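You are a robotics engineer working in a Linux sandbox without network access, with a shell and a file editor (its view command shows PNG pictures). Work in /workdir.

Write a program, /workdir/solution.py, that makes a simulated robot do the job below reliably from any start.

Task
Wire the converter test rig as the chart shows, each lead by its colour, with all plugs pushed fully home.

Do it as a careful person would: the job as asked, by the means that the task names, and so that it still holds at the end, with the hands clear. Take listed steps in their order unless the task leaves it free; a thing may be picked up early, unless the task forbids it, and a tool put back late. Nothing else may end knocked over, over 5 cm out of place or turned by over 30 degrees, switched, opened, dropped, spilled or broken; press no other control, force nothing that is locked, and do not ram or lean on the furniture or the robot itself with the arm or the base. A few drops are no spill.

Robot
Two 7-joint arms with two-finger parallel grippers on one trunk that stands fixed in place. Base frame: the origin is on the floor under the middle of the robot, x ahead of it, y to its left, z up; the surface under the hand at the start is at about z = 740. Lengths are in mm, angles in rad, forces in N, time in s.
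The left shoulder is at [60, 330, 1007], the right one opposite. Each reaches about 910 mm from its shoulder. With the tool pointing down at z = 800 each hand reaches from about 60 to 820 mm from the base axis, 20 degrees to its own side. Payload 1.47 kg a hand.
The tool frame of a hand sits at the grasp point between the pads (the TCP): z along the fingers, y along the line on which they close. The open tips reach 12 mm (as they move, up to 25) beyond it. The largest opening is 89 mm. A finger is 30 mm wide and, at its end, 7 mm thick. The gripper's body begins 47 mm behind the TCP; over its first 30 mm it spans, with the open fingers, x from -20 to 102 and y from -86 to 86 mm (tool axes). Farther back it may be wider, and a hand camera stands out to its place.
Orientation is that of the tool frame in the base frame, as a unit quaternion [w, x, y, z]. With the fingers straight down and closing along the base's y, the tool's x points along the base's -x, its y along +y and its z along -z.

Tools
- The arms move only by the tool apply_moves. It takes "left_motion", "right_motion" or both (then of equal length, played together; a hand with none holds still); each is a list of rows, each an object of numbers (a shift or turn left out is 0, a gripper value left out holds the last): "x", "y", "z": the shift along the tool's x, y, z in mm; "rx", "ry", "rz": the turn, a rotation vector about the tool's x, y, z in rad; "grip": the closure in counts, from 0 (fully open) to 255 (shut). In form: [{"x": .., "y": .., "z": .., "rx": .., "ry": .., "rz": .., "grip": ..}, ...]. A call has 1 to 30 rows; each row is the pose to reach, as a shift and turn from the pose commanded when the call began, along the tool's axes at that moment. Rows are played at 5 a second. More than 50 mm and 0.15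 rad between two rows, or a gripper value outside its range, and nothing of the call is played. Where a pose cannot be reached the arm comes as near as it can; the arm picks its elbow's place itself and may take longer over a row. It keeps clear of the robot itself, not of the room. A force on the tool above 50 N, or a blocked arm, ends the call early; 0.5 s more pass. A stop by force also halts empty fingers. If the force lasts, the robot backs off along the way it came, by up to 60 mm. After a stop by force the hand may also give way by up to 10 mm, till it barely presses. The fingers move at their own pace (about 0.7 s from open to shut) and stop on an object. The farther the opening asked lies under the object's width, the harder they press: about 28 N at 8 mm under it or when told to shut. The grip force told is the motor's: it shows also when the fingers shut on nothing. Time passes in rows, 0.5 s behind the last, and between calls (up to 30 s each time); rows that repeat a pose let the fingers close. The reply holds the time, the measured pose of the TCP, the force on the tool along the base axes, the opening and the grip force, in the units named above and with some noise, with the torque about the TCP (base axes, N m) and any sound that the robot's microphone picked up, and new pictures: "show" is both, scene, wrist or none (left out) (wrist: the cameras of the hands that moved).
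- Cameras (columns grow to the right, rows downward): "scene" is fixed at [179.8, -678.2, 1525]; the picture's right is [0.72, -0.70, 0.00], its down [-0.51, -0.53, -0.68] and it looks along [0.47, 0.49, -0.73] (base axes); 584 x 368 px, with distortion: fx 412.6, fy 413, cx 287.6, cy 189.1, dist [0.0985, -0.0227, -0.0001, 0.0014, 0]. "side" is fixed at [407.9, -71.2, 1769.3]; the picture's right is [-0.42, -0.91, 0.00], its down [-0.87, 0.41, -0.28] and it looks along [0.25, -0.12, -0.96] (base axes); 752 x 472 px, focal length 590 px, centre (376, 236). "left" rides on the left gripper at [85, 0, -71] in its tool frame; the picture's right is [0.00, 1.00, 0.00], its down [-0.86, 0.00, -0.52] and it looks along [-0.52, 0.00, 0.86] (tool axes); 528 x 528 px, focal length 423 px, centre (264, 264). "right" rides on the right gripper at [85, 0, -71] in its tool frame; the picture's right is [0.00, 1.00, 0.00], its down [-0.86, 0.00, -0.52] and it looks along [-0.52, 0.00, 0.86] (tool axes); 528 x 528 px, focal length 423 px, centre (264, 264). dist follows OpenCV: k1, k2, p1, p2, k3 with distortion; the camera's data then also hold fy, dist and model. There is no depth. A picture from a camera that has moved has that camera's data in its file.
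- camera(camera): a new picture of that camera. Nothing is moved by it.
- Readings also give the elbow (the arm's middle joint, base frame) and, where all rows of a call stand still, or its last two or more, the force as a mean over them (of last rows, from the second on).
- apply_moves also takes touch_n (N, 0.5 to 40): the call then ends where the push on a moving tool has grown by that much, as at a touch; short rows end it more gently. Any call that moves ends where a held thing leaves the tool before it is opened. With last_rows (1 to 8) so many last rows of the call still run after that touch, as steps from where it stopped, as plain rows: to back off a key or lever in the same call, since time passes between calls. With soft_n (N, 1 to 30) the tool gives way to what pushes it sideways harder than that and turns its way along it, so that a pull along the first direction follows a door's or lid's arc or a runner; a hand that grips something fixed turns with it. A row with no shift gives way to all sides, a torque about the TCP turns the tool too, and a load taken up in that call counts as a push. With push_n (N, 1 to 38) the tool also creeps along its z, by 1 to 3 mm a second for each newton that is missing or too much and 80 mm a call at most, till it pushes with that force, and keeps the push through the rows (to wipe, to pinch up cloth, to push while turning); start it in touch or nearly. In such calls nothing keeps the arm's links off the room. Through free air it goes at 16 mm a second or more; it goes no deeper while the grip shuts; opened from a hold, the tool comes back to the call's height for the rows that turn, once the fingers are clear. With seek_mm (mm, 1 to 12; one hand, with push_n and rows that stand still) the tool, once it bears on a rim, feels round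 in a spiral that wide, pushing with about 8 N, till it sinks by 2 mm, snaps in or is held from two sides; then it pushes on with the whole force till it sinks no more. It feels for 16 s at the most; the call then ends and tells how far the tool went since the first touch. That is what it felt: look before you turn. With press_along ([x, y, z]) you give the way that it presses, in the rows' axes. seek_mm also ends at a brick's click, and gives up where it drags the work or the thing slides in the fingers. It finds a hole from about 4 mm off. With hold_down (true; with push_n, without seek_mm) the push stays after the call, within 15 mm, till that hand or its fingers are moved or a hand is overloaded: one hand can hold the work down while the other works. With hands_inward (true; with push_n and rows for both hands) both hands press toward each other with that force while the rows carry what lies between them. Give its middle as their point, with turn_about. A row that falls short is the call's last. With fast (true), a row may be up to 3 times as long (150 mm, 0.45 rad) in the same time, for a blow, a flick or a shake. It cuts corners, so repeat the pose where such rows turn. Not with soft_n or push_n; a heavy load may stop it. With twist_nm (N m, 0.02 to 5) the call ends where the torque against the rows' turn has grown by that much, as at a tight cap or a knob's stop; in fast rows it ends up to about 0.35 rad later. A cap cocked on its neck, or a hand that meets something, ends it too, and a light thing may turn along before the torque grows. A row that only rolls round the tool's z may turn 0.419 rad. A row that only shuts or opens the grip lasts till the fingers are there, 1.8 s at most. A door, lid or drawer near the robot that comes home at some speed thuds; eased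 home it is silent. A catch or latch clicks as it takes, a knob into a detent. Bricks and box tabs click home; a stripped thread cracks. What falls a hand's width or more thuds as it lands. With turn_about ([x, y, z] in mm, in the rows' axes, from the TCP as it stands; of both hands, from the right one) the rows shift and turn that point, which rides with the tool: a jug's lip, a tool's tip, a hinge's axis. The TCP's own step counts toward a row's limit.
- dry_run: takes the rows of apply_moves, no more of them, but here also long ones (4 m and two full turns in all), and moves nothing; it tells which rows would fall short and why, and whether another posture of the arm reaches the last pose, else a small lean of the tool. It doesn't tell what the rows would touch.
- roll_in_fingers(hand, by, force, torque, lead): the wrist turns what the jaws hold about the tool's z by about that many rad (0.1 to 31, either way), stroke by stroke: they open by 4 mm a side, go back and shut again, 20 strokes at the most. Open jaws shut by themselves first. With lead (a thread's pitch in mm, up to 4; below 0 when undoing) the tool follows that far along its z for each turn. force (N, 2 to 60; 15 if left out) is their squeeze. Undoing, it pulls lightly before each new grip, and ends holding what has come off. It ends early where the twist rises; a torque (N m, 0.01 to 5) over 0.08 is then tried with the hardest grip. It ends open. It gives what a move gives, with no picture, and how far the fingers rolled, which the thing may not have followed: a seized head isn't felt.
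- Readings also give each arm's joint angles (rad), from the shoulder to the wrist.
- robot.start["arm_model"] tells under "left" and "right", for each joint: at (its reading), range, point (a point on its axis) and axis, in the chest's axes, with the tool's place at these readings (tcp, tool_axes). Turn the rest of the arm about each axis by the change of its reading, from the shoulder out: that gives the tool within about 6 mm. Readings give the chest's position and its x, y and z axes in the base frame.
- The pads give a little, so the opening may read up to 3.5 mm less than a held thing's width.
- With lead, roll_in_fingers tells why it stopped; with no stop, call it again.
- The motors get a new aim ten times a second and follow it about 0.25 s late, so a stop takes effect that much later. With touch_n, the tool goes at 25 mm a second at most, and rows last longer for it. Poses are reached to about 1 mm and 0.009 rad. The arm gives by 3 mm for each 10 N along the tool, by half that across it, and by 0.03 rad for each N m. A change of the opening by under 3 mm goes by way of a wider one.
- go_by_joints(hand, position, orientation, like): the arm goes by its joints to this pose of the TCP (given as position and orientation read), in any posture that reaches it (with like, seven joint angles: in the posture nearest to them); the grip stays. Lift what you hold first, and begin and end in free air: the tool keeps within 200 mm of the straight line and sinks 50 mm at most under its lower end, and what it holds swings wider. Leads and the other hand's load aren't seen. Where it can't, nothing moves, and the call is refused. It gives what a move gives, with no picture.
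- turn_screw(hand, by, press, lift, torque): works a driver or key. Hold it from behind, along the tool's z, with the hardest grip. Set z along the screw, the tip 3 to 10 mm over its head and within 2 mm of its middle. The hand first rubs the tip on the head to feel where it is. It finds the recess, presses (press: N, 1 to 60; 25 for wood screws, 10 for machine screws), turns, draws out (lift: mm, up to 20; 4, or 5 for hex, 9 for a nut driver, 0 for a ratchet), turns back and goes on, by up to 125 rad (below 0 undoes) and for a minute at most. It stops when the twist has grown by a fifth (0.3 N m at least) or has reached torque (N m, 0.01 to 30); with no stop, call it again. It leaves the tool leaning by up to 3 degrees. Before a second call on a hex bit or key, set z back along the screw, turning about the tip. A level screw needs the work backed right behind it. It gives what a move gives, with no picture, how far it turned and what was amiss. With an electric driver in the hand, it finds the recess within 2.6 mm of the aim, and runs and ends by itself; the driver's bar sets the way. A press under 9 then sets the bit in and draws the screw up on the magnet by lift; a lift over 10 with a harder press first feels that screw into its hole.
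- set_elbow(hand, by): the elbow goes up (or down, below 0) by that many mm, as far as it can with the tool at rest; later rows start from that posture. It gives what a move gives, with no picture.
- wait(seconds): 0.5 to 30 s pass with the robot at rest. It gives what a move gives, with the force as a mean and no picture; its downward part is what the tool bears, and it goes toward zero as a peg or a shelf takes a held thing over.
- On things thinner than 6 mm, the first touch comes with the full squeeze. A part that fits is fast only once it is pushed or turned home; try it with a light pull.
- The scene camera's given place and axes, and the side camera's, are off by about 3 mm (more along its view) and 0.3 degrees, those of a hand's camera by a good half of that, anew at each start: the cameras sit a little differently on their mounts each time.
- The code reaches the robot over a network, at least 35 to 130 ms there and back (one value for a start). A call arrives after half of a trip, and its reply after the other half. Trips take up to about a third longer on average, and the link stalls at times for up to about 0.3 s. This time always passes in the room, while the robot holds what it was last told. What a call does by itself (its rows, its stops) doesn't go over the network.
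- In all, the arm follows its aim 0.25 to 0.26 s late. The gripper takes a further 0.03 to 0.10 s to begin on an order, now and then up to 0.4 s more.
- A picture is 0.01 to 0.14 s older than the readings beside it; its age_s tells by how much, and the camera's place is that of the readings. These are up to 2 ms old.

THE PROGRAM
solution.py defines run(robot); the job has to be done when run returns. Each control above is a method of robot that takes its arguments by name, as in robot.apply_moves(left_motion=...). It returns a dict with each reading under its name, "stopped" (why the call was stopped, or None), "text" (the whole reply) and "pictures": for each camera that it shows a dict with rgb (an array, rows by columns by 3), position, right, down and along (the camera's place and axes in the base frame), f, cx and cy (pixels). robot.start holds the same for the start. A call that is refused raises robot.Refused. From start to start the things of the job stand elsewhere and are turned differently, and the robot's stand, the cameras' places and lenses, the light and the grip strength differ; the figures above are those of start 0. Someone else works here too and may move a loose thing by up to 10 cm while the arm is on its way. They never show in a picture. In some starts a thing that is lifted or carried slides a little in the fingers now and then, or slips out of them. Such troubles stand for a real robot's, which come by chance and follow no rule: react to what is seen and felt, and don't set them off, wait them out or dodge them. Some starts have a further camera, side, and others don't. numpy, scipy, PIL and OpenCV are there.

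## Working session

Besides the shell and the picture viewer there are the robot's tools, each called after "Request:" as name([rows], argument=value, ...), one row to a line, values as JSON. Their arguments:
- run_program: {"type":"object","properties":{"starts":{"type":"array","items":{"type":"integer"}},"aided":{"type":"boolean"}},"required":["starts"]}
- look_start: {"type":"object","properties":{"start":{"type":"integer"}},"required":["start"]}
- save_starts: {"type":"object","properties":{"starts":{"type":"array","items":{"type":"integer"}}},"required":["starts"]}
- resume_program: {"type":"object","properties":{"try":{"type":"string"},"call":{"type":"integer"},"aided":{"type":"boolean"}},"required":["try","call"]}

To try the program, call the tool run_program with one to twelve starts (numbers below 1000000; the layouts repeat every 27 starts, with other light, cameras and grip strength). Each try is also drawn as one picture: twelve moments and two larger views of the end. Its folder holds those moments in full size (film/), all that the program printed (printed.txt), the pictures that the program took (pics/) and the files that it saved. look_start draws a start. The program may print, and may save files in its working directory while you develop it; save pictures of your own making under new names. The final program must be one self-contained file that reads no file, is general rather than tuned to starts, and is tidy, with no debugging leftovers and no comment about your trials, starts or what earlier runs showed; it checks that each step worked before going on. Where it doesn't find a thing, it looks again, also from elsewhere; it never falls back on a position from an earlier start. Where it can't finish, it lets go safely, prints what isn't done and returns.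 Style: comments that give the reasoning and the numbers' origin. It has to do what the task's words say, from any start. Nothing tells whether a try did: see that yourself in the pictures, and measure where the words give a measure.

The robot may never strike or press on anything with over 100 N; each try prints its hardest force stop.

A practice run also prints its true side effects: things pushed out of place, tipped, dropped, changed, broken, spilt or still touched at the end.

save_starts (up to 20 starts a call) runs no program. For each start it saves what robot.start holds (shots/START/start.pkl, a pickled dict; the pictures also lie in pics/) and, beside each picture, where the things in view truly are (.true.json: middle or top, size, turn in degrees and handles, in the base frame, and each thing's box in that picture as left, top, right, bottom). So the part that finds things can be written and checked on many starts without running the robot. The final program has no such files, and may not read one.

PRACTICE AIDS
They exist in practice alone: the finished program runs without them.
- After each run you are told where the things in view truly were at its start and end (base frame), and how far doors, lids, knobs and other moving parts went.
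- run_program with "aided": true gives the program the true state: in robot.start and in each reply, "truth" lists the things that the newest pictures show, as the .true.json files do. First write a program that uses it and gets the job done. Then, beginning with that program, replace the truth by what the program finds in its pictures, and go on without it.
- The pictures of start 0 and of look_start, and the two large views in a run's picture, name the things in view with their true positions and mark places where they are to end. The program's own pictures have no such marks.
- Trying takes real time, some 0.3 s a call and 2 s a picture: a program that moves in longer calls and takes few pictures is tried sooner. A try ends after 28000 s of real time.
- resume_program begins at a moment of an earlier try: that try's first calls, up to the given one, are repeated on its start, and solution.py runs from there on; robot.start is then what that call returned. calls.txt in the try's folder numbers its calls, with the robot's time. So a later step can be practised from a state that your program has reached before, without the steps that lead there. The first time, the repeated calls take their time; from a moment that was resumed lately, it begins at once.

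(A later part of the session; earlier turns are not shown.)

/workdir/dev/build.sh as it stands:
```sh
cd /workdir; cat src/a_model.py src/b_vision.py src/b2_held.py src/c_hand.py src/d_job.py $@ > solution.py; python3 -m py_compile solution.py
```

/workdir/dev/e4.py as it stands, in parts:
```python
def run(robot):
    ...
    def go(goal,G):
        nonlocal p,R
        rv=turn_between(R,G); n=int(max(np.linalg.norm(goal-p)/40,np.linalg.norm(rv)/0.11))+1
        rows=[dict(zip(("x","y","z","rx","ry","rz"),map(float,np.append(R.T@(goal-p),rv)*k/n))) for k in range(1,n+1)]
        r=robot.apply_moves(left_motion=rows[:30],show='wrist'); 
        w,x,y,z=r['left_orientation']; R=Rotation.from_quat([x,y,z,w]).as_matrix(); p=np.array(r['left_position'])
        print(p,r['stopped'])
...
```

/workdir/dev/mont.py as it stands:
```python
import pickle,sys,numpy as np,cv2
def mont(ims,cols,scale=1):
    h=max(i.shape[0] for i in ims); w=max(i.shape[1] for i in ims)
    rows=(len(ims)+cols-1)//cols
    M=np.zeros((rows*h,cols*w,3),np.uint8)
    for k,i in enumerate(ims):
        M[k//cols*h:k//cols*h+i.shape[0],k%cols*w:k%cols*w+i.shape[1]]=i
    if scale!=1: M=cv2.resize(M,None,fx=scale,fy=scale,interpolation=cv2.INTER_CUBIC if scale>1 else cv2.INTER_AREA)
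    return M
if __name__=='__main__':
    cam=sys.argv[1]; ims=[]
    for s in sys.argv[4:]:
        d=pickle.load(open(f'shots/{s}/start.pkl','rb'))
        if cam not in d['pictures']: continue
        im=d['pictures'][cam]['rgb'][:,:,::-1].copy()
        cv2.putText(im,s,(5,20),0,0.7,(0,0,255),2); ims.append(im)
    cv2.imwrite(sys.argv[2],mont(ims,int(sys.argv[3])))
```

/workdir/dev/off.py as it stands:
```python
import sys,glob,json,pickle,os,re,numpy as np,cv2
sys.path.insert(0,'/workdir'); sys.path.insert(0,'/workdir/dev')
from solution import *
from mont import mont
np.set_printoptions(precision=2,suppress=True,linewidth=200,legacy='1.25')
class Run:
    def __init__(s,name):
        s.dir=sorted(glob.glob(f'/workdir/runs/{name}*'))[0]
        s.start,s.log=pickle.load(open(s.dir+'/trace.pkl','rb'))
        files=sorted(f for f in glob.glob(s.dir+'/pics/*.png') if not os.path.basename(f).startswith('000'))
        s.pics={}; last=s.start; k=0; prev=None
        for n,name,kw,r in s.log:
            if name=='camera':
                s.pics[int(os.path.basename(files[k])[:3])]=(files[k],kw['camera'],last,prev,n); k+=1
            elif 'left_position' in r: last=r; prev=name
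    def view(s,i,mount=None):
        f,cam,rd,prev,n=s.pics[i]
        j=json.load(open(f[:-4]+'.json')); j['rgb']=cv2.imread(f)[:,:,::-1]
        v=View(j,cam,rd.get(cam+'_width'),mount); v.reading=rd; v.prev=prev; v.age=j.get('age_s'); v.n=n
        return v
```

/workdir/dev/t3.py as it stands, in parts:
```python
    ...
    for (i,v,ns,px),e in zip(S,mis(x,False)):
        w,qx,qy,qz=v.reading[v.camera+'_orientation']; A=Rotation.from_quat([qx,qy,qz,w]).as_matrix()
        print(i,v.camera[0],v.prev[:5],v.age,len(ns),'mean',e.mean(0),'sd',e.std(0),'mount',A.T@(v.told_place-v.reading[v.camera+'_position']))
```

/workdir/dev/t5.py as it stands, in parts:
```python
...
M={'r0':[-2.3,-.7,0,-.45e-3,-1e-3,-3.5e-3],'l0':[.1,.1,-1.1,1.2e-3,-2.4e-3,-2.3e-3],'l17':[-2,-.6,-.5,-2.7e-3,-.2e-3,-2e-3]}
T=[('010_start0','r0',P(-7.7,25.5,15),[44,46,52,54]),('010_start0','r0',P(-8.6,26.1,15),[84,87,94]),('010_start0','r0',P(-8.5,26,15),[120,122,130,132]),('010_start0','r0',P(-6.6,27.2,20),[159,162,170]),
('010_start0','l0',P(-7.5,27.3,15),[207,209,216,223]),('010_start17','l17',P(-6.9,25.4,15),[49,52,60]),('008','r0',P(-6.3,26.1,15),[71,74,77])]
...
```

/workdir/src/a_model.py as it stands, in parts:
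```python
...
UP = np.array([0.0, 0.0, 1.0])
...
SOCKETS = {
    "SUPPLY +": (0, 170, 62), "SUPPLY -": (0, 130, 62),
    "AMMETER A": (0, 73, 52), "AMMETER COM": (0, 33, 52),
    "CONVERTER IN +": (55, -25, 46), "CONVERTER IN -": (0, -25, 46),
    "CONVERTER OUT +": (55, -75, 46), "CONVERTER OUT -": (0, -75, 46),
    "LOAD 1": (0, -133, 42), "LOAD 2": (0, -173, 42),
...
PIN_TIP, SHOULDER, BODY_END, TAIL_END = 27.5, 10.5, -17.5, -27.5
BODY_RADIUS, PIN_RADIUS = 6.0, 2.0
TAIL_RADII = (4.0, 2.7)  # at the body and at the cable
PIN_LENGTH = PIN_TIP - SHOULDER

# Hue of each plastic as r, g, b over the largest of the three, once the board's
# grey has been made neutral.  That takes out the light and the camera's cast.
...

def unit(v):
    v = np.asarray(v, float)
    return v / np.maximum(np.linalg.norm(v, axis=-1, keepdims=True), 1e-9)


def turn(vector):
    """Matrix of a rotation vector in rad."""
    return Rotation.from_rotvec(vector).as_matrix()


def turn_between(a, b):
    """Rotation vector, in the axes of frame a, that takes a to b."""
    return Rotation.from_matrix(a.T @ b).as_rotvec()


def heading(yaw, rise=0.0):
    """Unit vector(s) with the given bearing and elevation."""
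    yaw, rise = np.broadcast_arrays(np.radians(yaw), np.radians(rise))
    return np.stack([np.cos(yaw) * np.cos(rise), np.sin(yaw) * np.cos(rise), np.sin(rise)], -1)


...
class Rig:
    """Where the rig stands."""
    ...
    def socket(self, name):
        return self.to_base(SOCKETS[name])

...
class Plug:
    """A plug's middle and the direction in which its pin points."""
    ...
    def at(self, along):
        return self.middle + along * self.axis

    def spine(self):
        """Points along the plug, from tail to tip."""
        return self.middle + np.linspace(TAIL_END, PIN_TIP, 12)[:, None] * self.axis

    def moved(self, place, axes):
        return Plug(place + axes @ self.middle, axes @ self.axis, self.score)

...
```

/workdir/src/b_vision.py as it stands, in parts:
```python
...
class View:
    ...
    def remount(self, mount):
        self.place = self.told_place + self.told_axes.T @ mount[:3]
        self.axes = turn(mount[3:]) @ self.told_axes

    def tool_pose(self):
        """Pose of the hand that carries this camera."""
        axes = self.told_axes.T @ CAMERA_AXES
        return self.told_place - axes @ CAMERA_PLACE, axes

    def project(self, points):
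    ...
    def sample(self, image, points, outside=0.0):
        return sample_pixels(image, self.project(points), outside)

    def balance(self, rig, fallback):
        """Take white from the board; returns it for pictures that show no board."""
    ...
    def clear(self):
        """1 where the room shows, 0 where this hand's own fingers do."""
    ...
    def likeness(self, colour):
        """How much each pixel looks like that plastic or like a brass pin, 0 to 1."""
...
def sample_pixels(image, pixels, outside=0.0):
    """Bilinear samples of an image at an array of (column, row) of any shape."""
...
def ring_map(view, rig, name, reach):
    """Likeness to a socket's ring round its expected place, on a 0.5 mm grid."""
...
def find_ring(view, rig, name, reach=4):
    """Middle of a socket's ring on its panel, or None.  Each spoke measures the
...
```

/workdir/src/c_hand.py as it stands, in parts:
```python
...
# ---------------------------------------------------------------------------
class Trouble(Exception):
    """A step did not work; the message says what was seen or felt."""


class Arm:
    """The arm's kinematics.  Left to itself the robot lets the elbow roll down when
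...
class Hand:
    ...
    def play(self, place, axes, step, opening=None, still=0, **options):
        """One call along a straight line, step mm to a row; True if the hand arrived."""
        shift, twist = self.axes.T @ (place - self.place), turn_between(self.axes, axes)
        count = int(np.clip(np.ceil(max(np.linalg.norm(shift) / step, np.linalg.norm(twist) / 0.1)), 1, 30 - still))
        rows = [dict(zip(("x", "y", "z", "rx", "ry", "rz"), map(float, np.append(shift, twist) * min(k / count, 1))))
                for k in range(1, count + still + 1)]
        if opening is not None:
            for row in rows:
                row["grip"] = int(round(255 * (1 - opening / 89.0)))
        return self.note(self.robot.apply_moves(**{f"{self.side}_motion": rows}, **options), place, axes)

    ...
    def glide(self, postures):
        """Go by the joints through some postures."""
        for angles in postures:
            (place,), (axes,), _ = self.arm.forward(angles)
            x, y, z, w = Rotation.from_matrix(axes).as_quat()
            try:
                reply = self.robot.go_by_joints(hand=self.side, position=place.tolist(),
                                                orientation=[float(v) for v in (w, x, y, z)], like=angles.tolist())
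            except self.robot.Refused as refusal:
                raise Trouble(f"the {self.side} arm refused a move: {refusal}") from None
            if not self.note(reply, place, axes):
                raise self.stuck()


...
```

View /workdir/dev/m1.png

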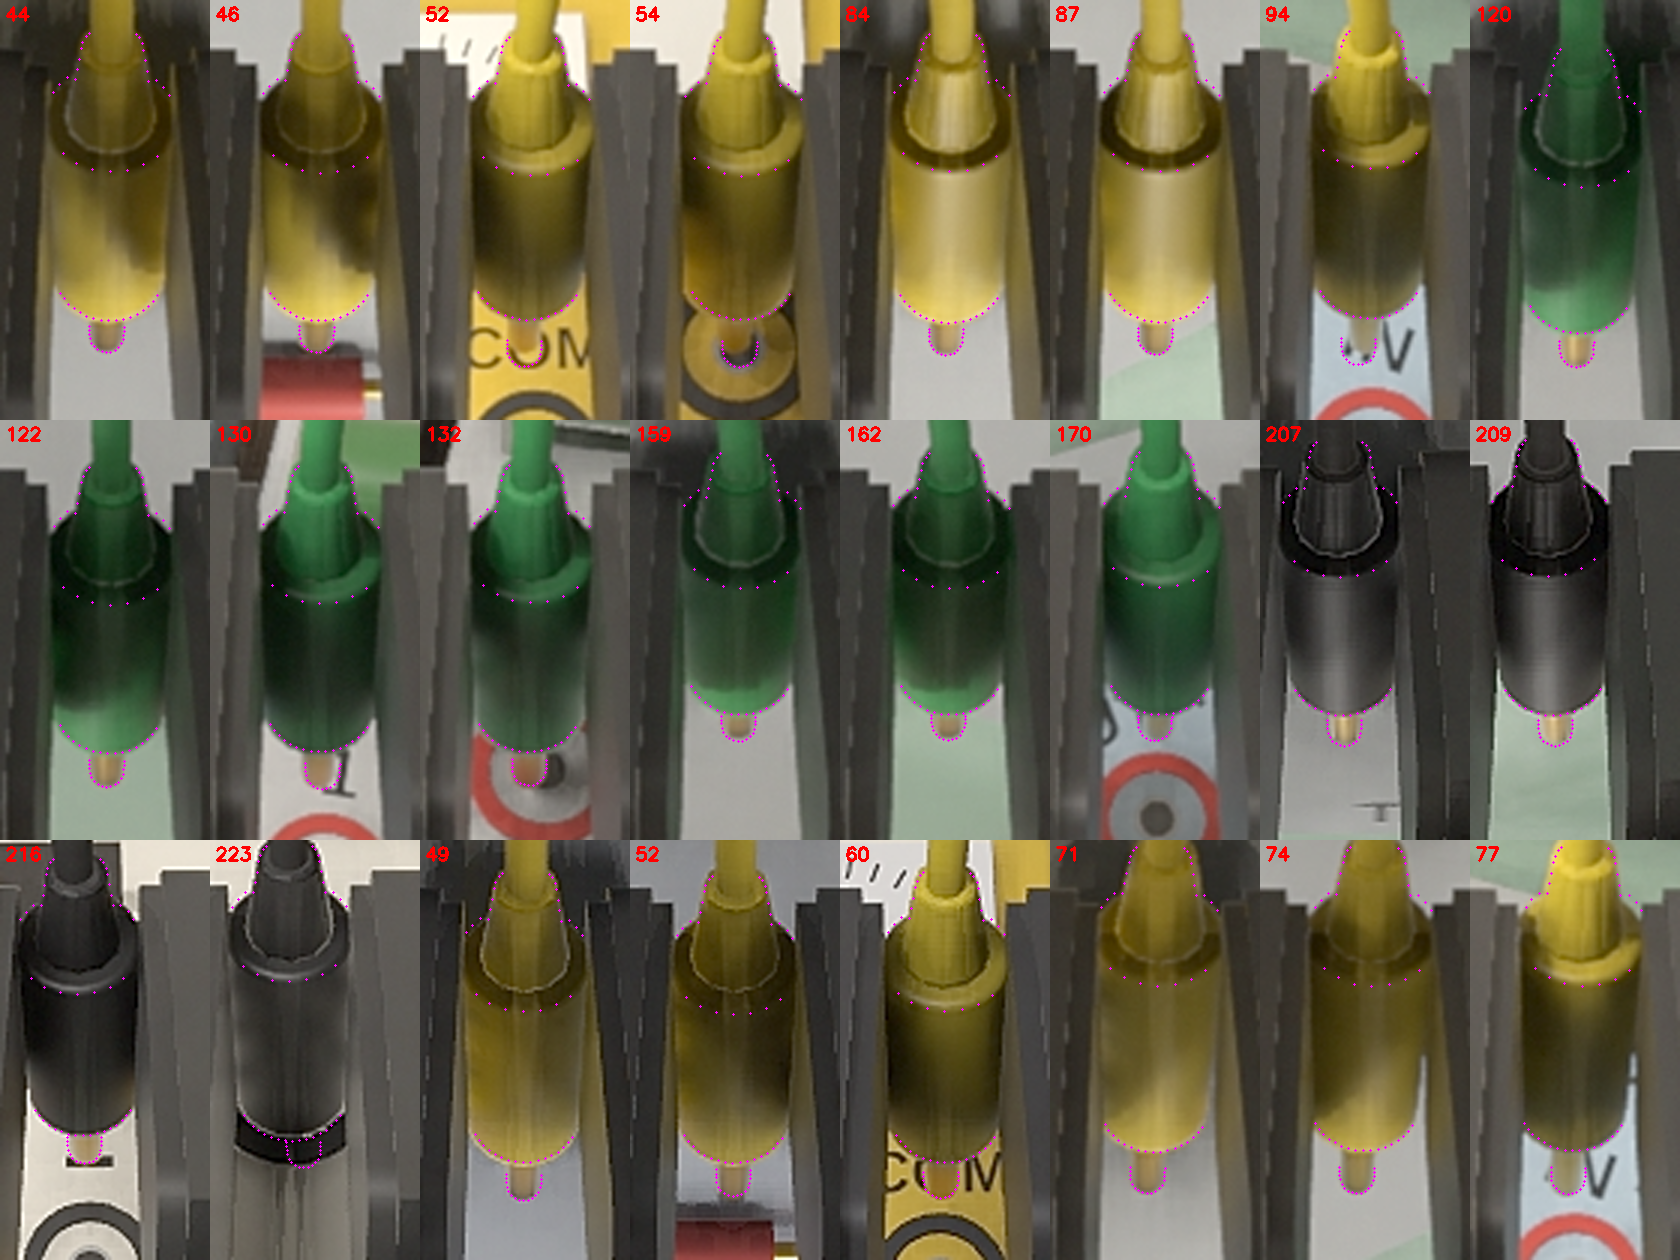

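```bash
cd /workdir/dev && cat > t6.py <<'E'
from off import *
# residual between commanded (integrated from rows) and measured pose, call by call
R=Run('010_start0'); cmd={}; out=[]
def pose(r,s):
    w,x,y,z=r[s+'_orientation']; return np.array(r[s+'_position']),Rotation.from_quat([x,y,z,w]).as_matrix()
for n,name,kw,r in R.log:
    if name=='go_by_joints':
        s=kw['hand']; w,x,y,z=kw['orientation']; cmd[s]=(np.array(kw['position']),Rotation.from_quat([x,y,z,w]).as_matrix())
    elif name=='apply_moves':
        s='left' if 'left_motion' in kw else 'right'; row=kw[s+'_motion'][-1]; p,A=cmd[s]
        cmd[s]=(p+A@[row[k] for k in'xyz'],A@turn([row[k] for k in('rx','ry','rz')]))
        if r['stopped']: cmd[s]=pose(r,s); out.append(f'{n} stop'); continue
    else: continue
    p,A=pose(r,s); out.append(f"{n}{name[0]} {np.round(p-cmd[s][0],1).tolist()} {np.round(A@turn_between(cmd[s][1],A)*1e3).astype(int).tolist()}".replace(', ',','))
print(' | '.join(out[18:85]))
E
python3 t6.py
```

```text
29a [0.2,1.8,0.6] [-4,-2,-1] | 31a [1.6,1.9,1.2] [-2,0,0] | 32a [0.5,0.4,0.5] [-4,2,-1] | 33 stop | 34a [-0.5,-0.7,0.4] [5,-3,0] | 35a [-0.6,-0.6,0.3] [5,-3,0] | 37a [0.1,0.1,1.1] [5,-3,0] | 39g [-0.2,-0.1,0.5] [0,-1,2] | 40g [0.2,-0.3,-0.1] [1,-1,-3] | 41g [0.5,-0.2,0.8] [3,-3,2] | 42g [0.3,0.5,0.8] [4,-1,1] | 44a [-0.6,-0.4,0.2] [5,-3,1] | 46a [0.1,-0.1,0.5] [-2,0,0] | 48 stop | 50a [-0.5,0.8,-0.9] [0,13,10] | 51a [-0.1,-1.2,-0.1] [0,16,10] | 53a [1.0,-2.0,1.4] [0,14,10] | 54g [0.1,-0.6,0.2] [0,2,2] | 55g [0.2,0.4,0.4] [0,1,-3] | 56a [0.0,0.1,0.2] [0,1,-3] | 58g [-0.1,1.0,0.0] [0,1,-3] | 60g [-0.7,0.5,-0.3] [-4,-1,-4] | 61a [-0.5,0.7,-0.4] [-4,-1,-4] | 63a [1.4,-0.7,1.1] [-2,-2,-2] | 65a [0.5,-1.7,0.3] [0,0,-1] | 66a [0.7,0.0,0.3] [-2,1,-1] | 67 stop | 68a [0.2,-1.0,0.2] [0,2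,2] | 69a [0.3,-1.1,0.2] [0,2,2] | 71a [0.5,-2.1,-0.5] [0,2,2] | 73g [0.2,-0.3,0.6] [-1,2,0] | 74g [-0.1,0.6,1.0] [1,0,0] | 75g [-0.1,-1.1,-0.3] [5,1,-3] | 76g [-0.6,0.3,-0.1] [3,-3,-2] | 77g [-0.5,0.4,0.0] [-1,-1,-1] | 79a [-0.6,0.4,-0.4] [-2,-1,-1] | 81a [0.1,-0.3,0.4] [-3,-5,-2] | 83 stop | 85a [-0.4,0.9,-0.7] [-1,19,0] | 86a [0.1,0.7,-0.1] [-2,17,-1] | 88a [1.2,1.3,1.6] [-1,19,0] | 89g [-0.6,-0.4,-0.3] [-1,-2,1] | 90g [0.1,0.4,0.1] [-2,1,-1] | 91g [-0.6,0.3,-0.6] [2,1,0] | 93a [-2.0,-0.4,1.1] [-2,1,1] | 95a [0.3,0.6,0.7] [1,4,-3] | 96a [0.5,0.9,-0.3] [1,4,-3] | 97 stop | 98a [0.6,-1.3,-0.5] [0,-6,5] | 99a [0.8,-1.0,-0.2] [0,-6,5] | 101a [0.1,-0.6,-0.1] [0,-4,5] | 103g [-0.2,0.9,0.5] [3,-1,-2] | 104g [-0.3,0.4,-0.2] [4,-1,-2] | 105g [-0.8,0.3,-0.6] [0,0,2] | 106g [0.3,0.8,-0.0] [1,4,3] | 107g [0.0,0.7,-0.6] [0,2,1] | 108g [0.2,0.5,0.4] [0,2,1] | 110a [-0.7,1.6,-0.8] [1,3,1] | 112 stop | 115a [0.7,0.6,-0.1] [0,0,0] | 116a [-0.3,0.3,0.6] [-2,0,-1] | 118a [0.9,0.5,-1.2] [0,0,-3] | 119g [-0.5,0.1,-0.7] [3,1,0] | 120g [-0.1,0.0,0.6] [-3,-2,2] | 121a [-0.2,0.0,0.3] [-3,0,2] | 123g [-0.8,0.4,0.1] [-1,-2,2] | 125g [-0.4,0.5,-0.4] [1,0,3]
```

```bash
cd /workdir && cat > src/b2_held.py <<'E'


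def landmarks(view, plug):
    """Parts of a plug's outline as seen from behind, each as (pixels, normals): the
    shoulder's rim, the back with its tail, the end of the pin, the body's flanks."""
    sight = unit(plug.middle - view.place)
    aside = unit(np.cross(plug.axis, sight))
    nearer = np.cross(plug.axis, aside)

    def arc(along, radius, angles, first=nearer):
        cos, sin, _ = heading(np.ravel(angles)).T[..., None]
        return plug.at(along) + radius * (cos * first + sin * aside), cos * aside - sin * first

    def flanks(alongs, radii):
        points = plug.middle + np.outer(alongs, plug.axis)
        sides = [points + side * np.outer(np.broadcast_to(radii, len(alongs)), aside) for side in (-1, 1)]
        return np.vstack(sides), np.vstack([np.gradient(side, axis=0) for side in sides])

    both, tail = np.array([[-1], [1]]), (-26, -24.5, -23)
    parts = ([arc(SHOULDER, BODY_RADIUS, np.arange(-60, 61, 7.5))],
             [arc(BODY_END, BODY_RADIUS, np.arange(-45, 46, 15.0)), arc(BODY_END, BODY_RADIUS, both * (115, 125, 135)),
              arc(TAIL_END, TAIL_RADII[1], both * (90, 105, 120, 130)),
              flanks(tail, np.interp(tail, (TAIL_END, BODY_END), TAIL_RADII[::-1]))],
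             [arc(PIN_BALL, PIN_RADIUS, np.arange(-75, 76, 15.0), np.cross(sight, aside)),
              flanks((24, 25, 26), PIN_RADIUS)],
             [flanks(np.linspace(BODY_END + 2, SHOULDER - 2, 8), BODY_RADIUS)])
    found = []
    for part in parts:
        points, tangents = (np.vstack(column) for column in zip(*part))
        pixels = view.project(points)
        found.append((pixels, unit(view.project(points + 0.1 * unit(tangents)) - pixels)[:, ::-1] * (1, -1)))
    return found


def edge_fit(view, pixels, normals, shifts):
    """How well a curve lies on edges at each of some shifts, 0 to 1.  Edges serve
    where colour does not: between the pads, and yellow on the yellow ammeter."""
    if "slopes" not in view.maps:
        image = cv2.GaussianBlur(np.log(view.rgb + 20), (0, 0), 0.7)
        view.maps["slopes"] = [cv2.Sobel(image, cv2.CV_32F, *order) / 8 for order in ((1, 0), (0, 1))]
    across, down = (sample_pixels(slope, pixels + shifts[:, None]) for slope in view.maps["slopes"])
    normal = np.linalg.norm(across * normals[:, :1] + down * normals[:, 1:], axis=2)
    tangent = np.linalg.norm(across * normals[:, 1:] - down * normals[:, :1], axis=2)
    strength = np.maximum(normal - tangent, 0)
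    return (strength / (strength + 0.08)).mean(1)


def pixel_grid(columns, rows, step):
    return np.stack(np.meshgrid(np.arange(-columns, columns + step / 2, step),
                                np.arange(-rows, rows + step / 2, step)), -1).reshape(-1, 2)


def fit_held(views, held, doubt):
    """Where a plug last known as `held`, give or take doubt mm, lies in the fingers:
    (plug, pixels of rim, back and tip).  Print behind the pin can pass for the pin,
    so over the rig it takes several pictures: only the plug stays put in them."""
    view = views[0]
    place, axes = view.tool_pose()
    grid, expected = pixel_grid(5, 24, 0.25), np.zeros(2)
    marks, fits = [], []
    for k, (pixels, normals) in enumerate(landmarks(view, held.moved(place, axes))[:3]):
        shifts = grid + expected
        if k == 2:  # the pin shows only beyond the rim, and by 30 px at the most
            beyond = (pixels.mean(0) + shifts - marks[0])[:, 1]
            shifts = shifts[(beyond > 3) & (beyond < 30)]
        fit = np.min([edge_fit(v, pixels, normals, shifts) for v in views], axis=0)
        best = np.argmax(fit - 0.005 * np.linalg.norm((shifts - expected) * (2, 1), axis=1))
        marks.append(pixels.mean(0) + shifts[best])
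        fits.append(fit[best])
        if k == 0:
            expected = shifts[best]
    if min(fits[:2]) < 0.35:
        raise Trouble("no plug shows between the fingers")
    weights = np.array([3.0, 1.0, 3.0 * (fits[2] > 0.35)])[:, None]  # the back is good to 1 px, the others to a third

    def posed(x):
        return Plug(held.middle + x[:3], held.axis + x[3:] / 15)

    def misfit(x):
        now = [pixels.mean(0) for pixels, _ in landmarks(view, posed(x).moved(place, axes))[:3]]
        return np.append(weights * np.subtract(now, marks), x / doubt)

    return posed(least_squares(misfit, np.zeros(6), loss="soft_l1").x), np.array(marks)


def standing_height(view, colour, socket):
    """How far a plug's shoulder stands above a socket's panel, or None if none stands there."""
    shifts, best = pixel_grid(2, 1, 0.5), (0.0, 0.0)  # the camera's pose is good to a pixel or two
    for height in np.arange(-2, PIN_LENGTH, 0.5):
        rim, back, _, flanks = (edge_fit(view, *part, shifts) for part in landmarks(view, standing_plug(socket, height)))
        best = max(best, ((0.3 * rim + 0.45 * back + 0.25 * flanks).max(), height))
    fit, height = best
    body = standing_plug(socket, height).spine()[2:7]
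    view.debug = fit, view.sample(view.likeness(colour), body).mean()
    return height if fit > 0.42 and view.sample(view.likeness(colour), body).mean() > 0.3 else None
E
python3 - <<'E'
s=open('src/a_model.py').read()
s=s.replace("PIN_LENGTH = PIN_TIP - SHOULDER\n","PIN_LENGTH = PIN_TIP - SHOULDER\nPIN_BALL = 26.1  # from behind, the pin's end looks like a ball round this point\n")
s=s.replace("def unit(v):",'class Trouble(Exception):\n    """A step did not work; the message says what was seen or felt."""\n\n\ndef unit(v):')
s+='''

def standing_plug(socket, height=0.0):
    """A plug in a socket, with its shoulder this far above the panel."""
    return Plug(socket + (SHOULDER + height) * UP, -UP)
'''
open('src/a_model.py','w').write(s)
s=open('src/c_hand.py').read()
s=s.replace('class Trouble(Exception):\n    """A step did not work; the message says what was seen or felt."""\n\n\n','')
open('src/c_hand.py','w').write(s)
E
sh dev/build.sh; cd dev; cat > t7.py <<'E'
from off import *
import time
M={'right':np.array([-2.3,-.7,0,-.45e-3,-1e-3,-3.5e-3]),'left':np.array([.1,.1,-1.1,1.2e-3,-2.4e-3,-2.3e-3])}
rig=Rig([685.24,-202.59,748.44],0.54)
R=Run('010_start0')
col={"SUPPLY +":'red',"SUPPLY -":'black',"AMMETER A":'red',"AMMETER COM":'yellow',"CONVERTER IN +":'yellow',"CONVERTER IN -":'black',"CONVERTER OUT +":'green',"CONVERTER OUT -":'blue',"LOAD 1":'green',"LOAD 2":'blue'}
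white=np.full(3,135.,np.float32)
for i in (21,52,63,105,139,180,189,195,226):
    v=R.view(i); v.remount(M[v.camera]); white=v.balance(rig,white); out=[]
    for n in SOCKETS:
        p=v.project(rig.socket(n))
        if p.min()>25 and p.max()<500 and v.sample(v.clear(),rig.socket(n)[None])[0]>.9:
            t=time.time(); h=standing_height(v,col[n],rig.socket(n)); out.append(f"{n[:3]}{n[-4:]}:{h} {v.debug[0]:.2f}/{v.debug[1]:.1f}")
    print(i,' | '.join(out),round(time.time()-t,2))
for i,n in((52,'AMMETER COM'),(94,'CONVERTER IN +'),(130,'LOAD 1'),(170,'CONVERTER OUT +'),(216,'SUPPLY -')):
    v=R.view(i); v.remount(M[v.camera]); m=find_ring(v,rig,n); print(i,None if m is None else m-rig.socket(n),ring_map(v,rig,n,4).max(),v.sample(v.clear(),rig.socket(n)+8.25*heading(np.arange(0,360,7.5))).mean())
ims=[]
for i in(198,200):
    v=R.view(i); v.remount(M[v.camera]); v.balance(rig,white); ims+=[v.rgb[:330,:,::-1].astype(np.uint8),cv2.cvtColor((v.likeness('black')[:330]*255).astype(np.uint8),cv2.COLOR_GRAY2BGR)]
cv2.imwrite('m1.png',mont(ims,2))
E
python3 t7.py
```

```text
21 SUPLY +:None 0.39/0.1 | SUPLY -:None 0.38/0.0 | AMMER A:None 0.32/0.2 | AMM COM:-0.5 0.42/0.9 | CONIN +:None 0.43/0.0 | CONIN -:None 0.45/0.2 | CONUT +:None 0.44/0.0 | CONUT -:None 0.40/0.0 | LOAAD 1:None 0.36/0.0 | LOAAD 2:None 0.41/0.0 0.04
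52 SUPLY -:None 0.29/0.0 | AMM COM:-1.0 0.51/0.8 | CONIN +:None 0.39/0.2 | CONIN -:None 0.37/0.3 | CONUT +:None 0.33/0.0 0.06
63 AMMER A:None 0.33/0.1 | AMM COM:-0.5 0.62/1.0 | CONIN +:None 0.27/0.0 | CONIN -:None 0.33/0.2 | CONUT +:None 0.31/0.0 0.06
105 AMM COM:0.0 0.57/1.0 | CONIN +:0.5 0.66/1.0 | CONUT +:None 0.38/0.0 0.06
139 CONIN +:-1.0 0.63/1.0 | CONIN -:None 0.34/0.1 | CONUT +:None 0.36/0.0 | CONUT -:None 0.32/0.0 | LOAAD 1:None 0.17/0.0 | LOAAD 2:None 0.32/0.0 0.04
180 CONIN +:0.0 0.66/1.0 | CONUT +:-0.5 0.75/1.0 | LOAAD 1:None 0.29/0.0 0.04
189 SUPLY +:None 0.34/0.2 | SUPLY -:None 0.37/0.4 | AMMER A:None 0.34/0.2 | AMM COM:-2.0 0.63/1.0 | CONIN +:-1.0 0.64/1.0 | CONIN -:None 0.32/0.1 | CONUT +:-1.0 0.75/1.0 0.06
195 SUPLY +:None 0.35/0.2 | SUPLY -:None 0.52/0.2 | AMMER A:None 0.58/0.0 | AMM COM:2.0 0.61/1.0 | CONIN +:-1.5 0.61/1.0 | CONIN -:None 0.39/0.2 0.04
226 SUPLY +:None 0.31/0.2 | SUPLY -:-1.0 0.73/1.0 | AMMER A:None 0.30/0.2 | AMM COM:-1.5 0.61/1.0 0.06
52 [0.3  0.16 0.  ] 0.4766964 0.83253986
94 None 0.31525937 0.81640625
130 None 0.34119985 0.83614093
170 [0.19 0.23 0.  ] 0.6308338 0.79622394
216 [0.51 0.01 0.  ] 0.483929 0.87890625
```

View /workdir/dev/m1.png

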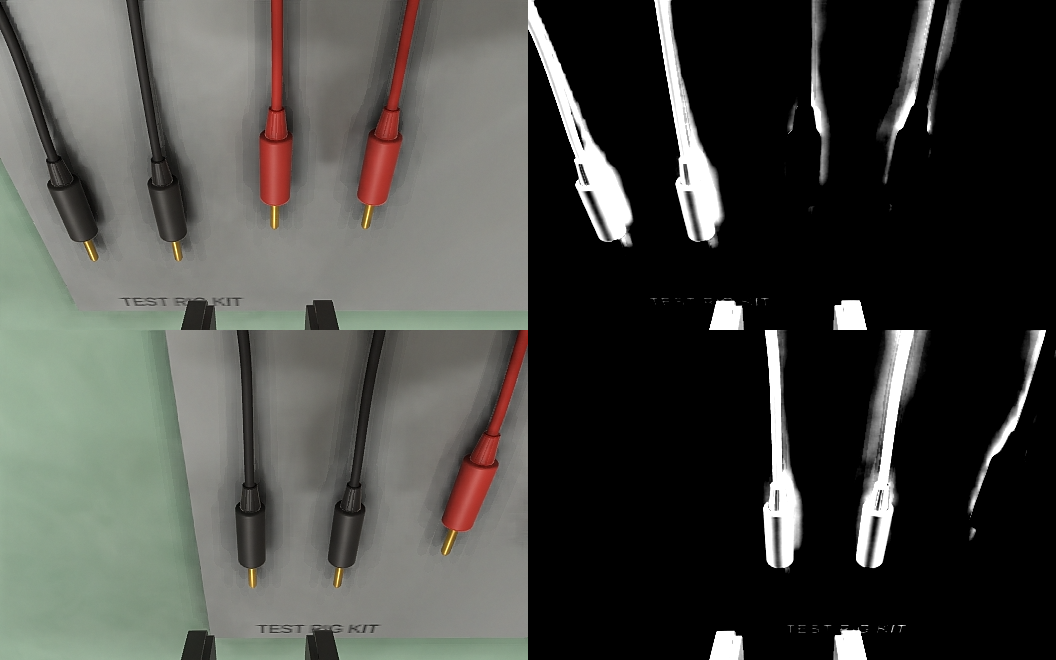

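```bash
cd /workdir && ls -la . src dev && cat src/a_model.py && cat dev/build.sh
```

```text
.:
total 100
drwxr-xr-x  9 agent agent  4096 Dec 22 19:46 .
drwxr-xr-x 22 root  root   4096 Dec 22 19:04 ..
drwxr-xr-x  2 agent agent  4096 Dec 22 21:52 __pycache__
drwxr-xr-x  2 agent agent  4096 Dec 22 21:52 dev
drwxr-xr-x  2 agent agent  4096 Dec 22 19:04 pics
drwxr-xr-x 11 agent agent  4096 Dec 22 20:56 runs
drwxr-xr-x 42 agent agent  4096 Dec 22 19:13 shots
-rw-r--r--  1 agent agent 62558 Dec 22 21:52 solution.py
drwxr-xr-x  2 agent agent  4096 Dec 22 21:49 src
drwxr-xr-x  3 agent agent  4096 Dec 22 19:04 start0

dev:
total 2452
drwxr-xr-x 2 agent agent    4096 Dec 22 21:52 .
drwxr-xr-x 9 agent agent    4096 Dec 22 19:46 ..
-rw-r--r-- 1 agent agent     142 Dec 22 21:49 build.sh
-rw-r--r-- 1 agent agent    1526 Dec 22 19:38 col.py
-rw-r--r-- 1 agent agent    1561 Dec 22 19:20 e1.py
-rw-r--r-- 1 agent agent    1644 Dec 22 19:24 e2.py
-rw-r--r-- 1 agent agent    1904 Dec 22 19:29 e3.py
-rw-r--r-- 1 agent agent    1015 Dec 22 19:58 e4.py
-rw-r--r-- 1 agent agent    1706 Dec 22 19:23 kin.py
-rw-r--r-- 1 agent agent    2065 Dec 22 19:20 lib0.py
-rw-r--r-- 1 agent agent    3156 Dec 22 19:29 lib1.py
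-rw-r--r-- 1 agent agent  566065 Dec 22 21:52 m1.png
-rw-r--r-- 1 agent agent 1815165 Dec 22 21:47 m2.png
-rw-r--r-- 1 agent agent     799 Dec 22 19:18 mont.py
-rw-r--r-- 1 agent agent    1041 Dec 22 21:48 off.py
-rw-r--r-- 1 agent agent    1231 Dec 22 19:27 ortho.py
-rw-r--r-- 1 agent agent    1712 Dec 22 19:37 ortho2.py
-rw-r--r-- 1 agent agent     533 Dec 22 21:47 ph.py
-rw-r--r-- 1 agent agent     689 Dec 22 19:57 pics.py
-rw-r--r-- 1 agent agent    1909 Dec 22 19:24 reach.py
-rw-r--r-- 1 agent agent     395 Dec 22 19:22 show.py
-rw-r--r-- 1 agent agent    1350 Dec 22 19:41 t1.py
-rw-r--r-- 1 agent agent    1226 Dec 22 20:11 t2.py
-rw-r--r-- 1 agent agent    1183 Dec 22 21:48 t3.py
-rw-r--r-- 1 agent agent     382 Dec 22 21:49 t4.py
-rw-r--r-- 1 agent agent    1277 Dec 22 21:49 t5.py
-rw-r--r-- 1 agent agent     939 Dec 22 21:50 t6.py
-rw-r--r-- 1 agent agent    1478 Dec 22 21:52 t7.py
-rwxr-xr-x 1 agent agent     330 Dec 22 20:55 tr.sh
-rw-r--r-- 1 agent agent    2110 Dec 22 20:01 trace.py
-rw-r--r-- 1 agent agent    1828 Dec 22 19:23 tri.py
-rw-r--r-- 1 agent agent     691 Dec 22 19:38 truth.py

src:
total 80
drwxr-xr-x 2 agent agent  4096 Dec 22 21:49 .
drwxr-xr-x 9 agent agent  4096 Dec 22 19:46 ..
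-rw-r--r-- 1 agent agent  7342 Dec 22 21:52 a_model.py
-rw-r--r-- 1 agent agent  5104 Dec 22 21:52 b2_held.py
-rw-r--r-- 1 agent agent 21324 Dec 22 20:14 b_vision.py
-rw-r--r-- 1 agent agent 12068 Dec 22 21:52 c_hand.py
-rw-r--r-- 1 agent agent 16720 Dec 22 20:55 d_job.py
"""Wire the converter test rig: five patch leads, ten banana plugs.

The plugs lie flat and the sockets face up, so every plug has to be turned by a
right angle.  A hand takes it by the body, leaning a little over the cable, and
then lies down nearly level over the rig, which stands the plug upright.  The
hand camera finds the plug, the grip and the socket; the force sensor finds the
board, the panel and the hole.

Units: mm, N, s; angles in degrees unless they are joint angles.
"""
import cv2
import numpy as np
from scipy.optimize import least_squares
from scipy.spatial.transform import Rotation

UP = np.array([0.0, 0.0, 1.0])

# ---------------------------------------------------------------------------
# The kit, measured from close pictures.  Rig frame: the origin lies on the
# board under the middle of the front row of sockets; x runs to the back of the
# rig, y to the left and z up.
# ---------------------------------------------------------------------------
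SOCKETS = {
    "SUPPLY +": (0, 170, 62), "SUPPLY -": (0, 130, 62),
    "AMMETER A": (0, 73, 52), "AMMETER COM": (0, 33, 52),
    "CONVERTER IN +": (55, -25, 46), "CONVERTER IN -": (0, -25, 46),
    "CONVERTER OUT +": (55, -75, 46), "CONVERTER OUT -": (0, -75, 46),
    "LOAD 1": (0, -133, 42), "LOAD 2": (0, -173, 42),
}
RING_INNER, RING_OUTER = 7.0, 9.5  # radii of the ring printed round each hole
# Solid parts as (lowest corner, highest corner).
SOLIDS = {
    "table": ((-600, -900, -60), (400, 900, -8)),
    "board": ((-200, -390, -8), (150, 390, 0)),
    "plinth": ((-38, -206, 0), (110, 206, 12)),
    "supply": ((-26, 105, 0), (98, 195, 62)),
    "ammeter": ((-26, 11, 0), (98, 95, 52)),
    "converter": ((-26, -100, 0), (98, 0, 46)),
    "load": ((-26, -195, 0), (98, -111, 42)),
    "resistor": ((45, -188, 0), (73, -118, 72)),
    "chart": ((190, -200, 0), (320, 200, 260)),
}
BOARD_HEIGHT = 748.0  # first guess only: the stated table height plus the board

# A plug, along its axis from its middle towards the pin.
PIN_TIP, SHOULDER, BODY_END, TAIL_END = 27.5, 10.5, -17.5, -27.5
BODY_RADIUS, PIN_RADIUS = 6.0, 2.0
TAIL_RADII = (4.0, 2.7)  # at the body and at the cable
PIN_LENGTH = PIN_TIP - SHOULDER
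PIN_BALL = 26.1  # from behind, the pin's end looks like a ball round this point

# Hue of each plastic as r, g, b over the largest of the three, once the board's
# grey has been made neutral.  That takes out the light and the camera's cast.
HUES = {"red": (1, 0.31, 0.27), "yellow": (1, 0.85, 0.25),
        "green": (0.41, 1, 0.53), "blue": (0.34, 0.53, 1)}
# Parts of the rig that have a lead's colour; the black one is the supply's display.
CAMOUFLAGE = {"yellow": ((-27, 10, 11), (99, 96, 53)), "green": ((44, -189, 42), (74, -117, 73)),
              "black": ((54, 122, 62), (80, 178, 64))}

# The hand camera in the tool frame: its place and, as rows, right, down, along.
CAMERA_PLACE = np.array([85.0, 0.0, -70.4])
CAMERA_AXES = np.array([[0, 1, 0], [-0.856, 0, -0.517], [-0.517, 0, 0.856]])
# A finger pad spans x = -15..15 and ends at z = 25.3 when nearly shut (found by
# touching the board).
PAD_HALF, PAD_END = 15.0, 25.3
# The rest of the hand in the tool frame, measured with the other hand's camera:
# palm, housing, the block on its back, camera, camera stalk, wrist.
HAND_BOXES = (((-21, -53, -77), (32, 53, -45)), ((-33, -51, -150), (38, 51, -77)),
              ((-55, -21, -119), (-29, 21, -76)), ((69, -13, -97), (108, 13, -62)),
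              ((36, -6, -122), (80, 6, -85)), ((-45, -45, -290), (45, 45, -150)))


class Trouble(Exception):
    """A step did not work; the message says what was seen or felt."""


def unit(v):
    v = np.asarray(v, float)
    return v / np.maximum(np.linalg.norm(v, axis=-1, keepdims=True), 1e-9)


def turn(vector):
    """Matrix of a rotation vector in rad."""
    return Rotation.from_rotvec(vector).as_matrix()


def turn_between(a, b):
    """Rotation vector, in the axes of frame a, that takes a to b."""
    return Rotation.from_matrix(a.T @ b).as_rotvec()


def heading(yaw, rise=0.0):
    """Unit vector(s) with the given bearing and elevation."""
    yaw, rise = np.broadcast_arrays(np.radians(yaw), np.radians(rise))
    return np.stack([np.cos(yaw) * np.cos(rise), np.sin(yaw) * np.cos(rise), np.sin(rise)], -1)


def bearing(v):
    return float(np.degrees(np.arctan2(v[1], v[0])))


def wrap(angle):
    return (angle + 180.0) % 360.0 - 180.0


def attitude(yaw, tilt):
    """Tool axes with the camera's side towards yaw and the fingers swung from
    straight down towards that side by tilt."""
    x, z = heading(yaw, tilt), heading(yaw, tilt - 90.0)
    return np.column_stack([x, np.cross(z, x), z])


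def ramp(x, zero, one):
    return np.clip((x - zero) / (one - zero), 0.0, 1.0)


def box_corners(low, high):
    return np.array(np.meshgrid(*zip(low, high)), float).reshape(3, -1).T


def box_distance(points, low, high):
    """Signed distance of points from a box; negative inside."""
    low, high = np.asarray(low, float), np.asarray(high, float)
    q = np.abs(points - (low + high) / 2) - (high - low) / 2
    return np.linalg.norm(np.maximum(q, 0), axis=-1) + np.minimum(q.max(-1), 0)


class Rig:
    """Where the rig stands."""

    def __init__(self, origin, yaw):
        self.origin, self.yaw = np.array(origin, float), float(yaw)
        self.axes = turn(UP * np.radians(yaw))

    def to_base(self, points):
        return np.asarray(points, float) @ self.axes.T + self.origin

    def to_rig(self, points):
        return (np.asarray(points, float) - self.origin) @ self.axes

    def socket(self, name):
        return self.to_base(SOCKETS[name])

    def distance(self, points, skip=()):
        """Distance of points from the nearest solid part."""
        local = self.to_rig(points)
        return np.min([box_distance(local, *box) for name, box in SOLIDS.items() if name not in skip], axis=0)

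    def hides(self, eye, points):
        """Which points have a solid part between them and the eye."""
        start = self.to_rig(eye)
        step = self.to_rig(points) - start
        step = np.where(np.abs(step) < 1e-6, 1e-6, step)
        hidden = np.zeros(step.shape[:-1], bool)
        for low, high in SOLIDS.values():
            a, b = (np.add(low, 1.5) - start) / step, (np.add(high, -1.5) - start) / step
            enter, leave = np.minimum(a, b).max(-1), np.maximum(a, b).min(-1)
            hidden |= (enter < leave) & (enter < 1) & (leave > 0)
        return hidden


class Plug:
    """A plug's middle and the direction in which its pin points."""

    def __init__(self, middle, axis, score=0.0):
        self.middle, self.axis, self.score = np.array(middle, float), unit(axis), score

    def at(self, along):
        return self.middle + along * self.axis

    def spine(self):
        """Points along the plug, from tail to tip."""
        return self.middle + np.linspace(TAIL_END, PIN_TIP, 12)[:, None] * self.axis

    def moved(self, place, axes):
        return Plug(place + axes @ self.middle, axes @ self.axis, self.score)

    def seen_from(self, place, axes):
        return Plug(axes.T @ (self.middle - place), axes.T @ self.axis, self.score)



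def standing_plug(socket, height=0.0):
    """A plug in a socket, with its shoulder this far above the panel."""
    return Plug(socket + (SHOULDER + height) * UP, -UP)
cd /workdir; cat src/a_model.py src/b_vision.py src/b2_held.py src/c_hand.py src/d_job.py $@ > solution.py; python3 -m py_compile solution.py
```

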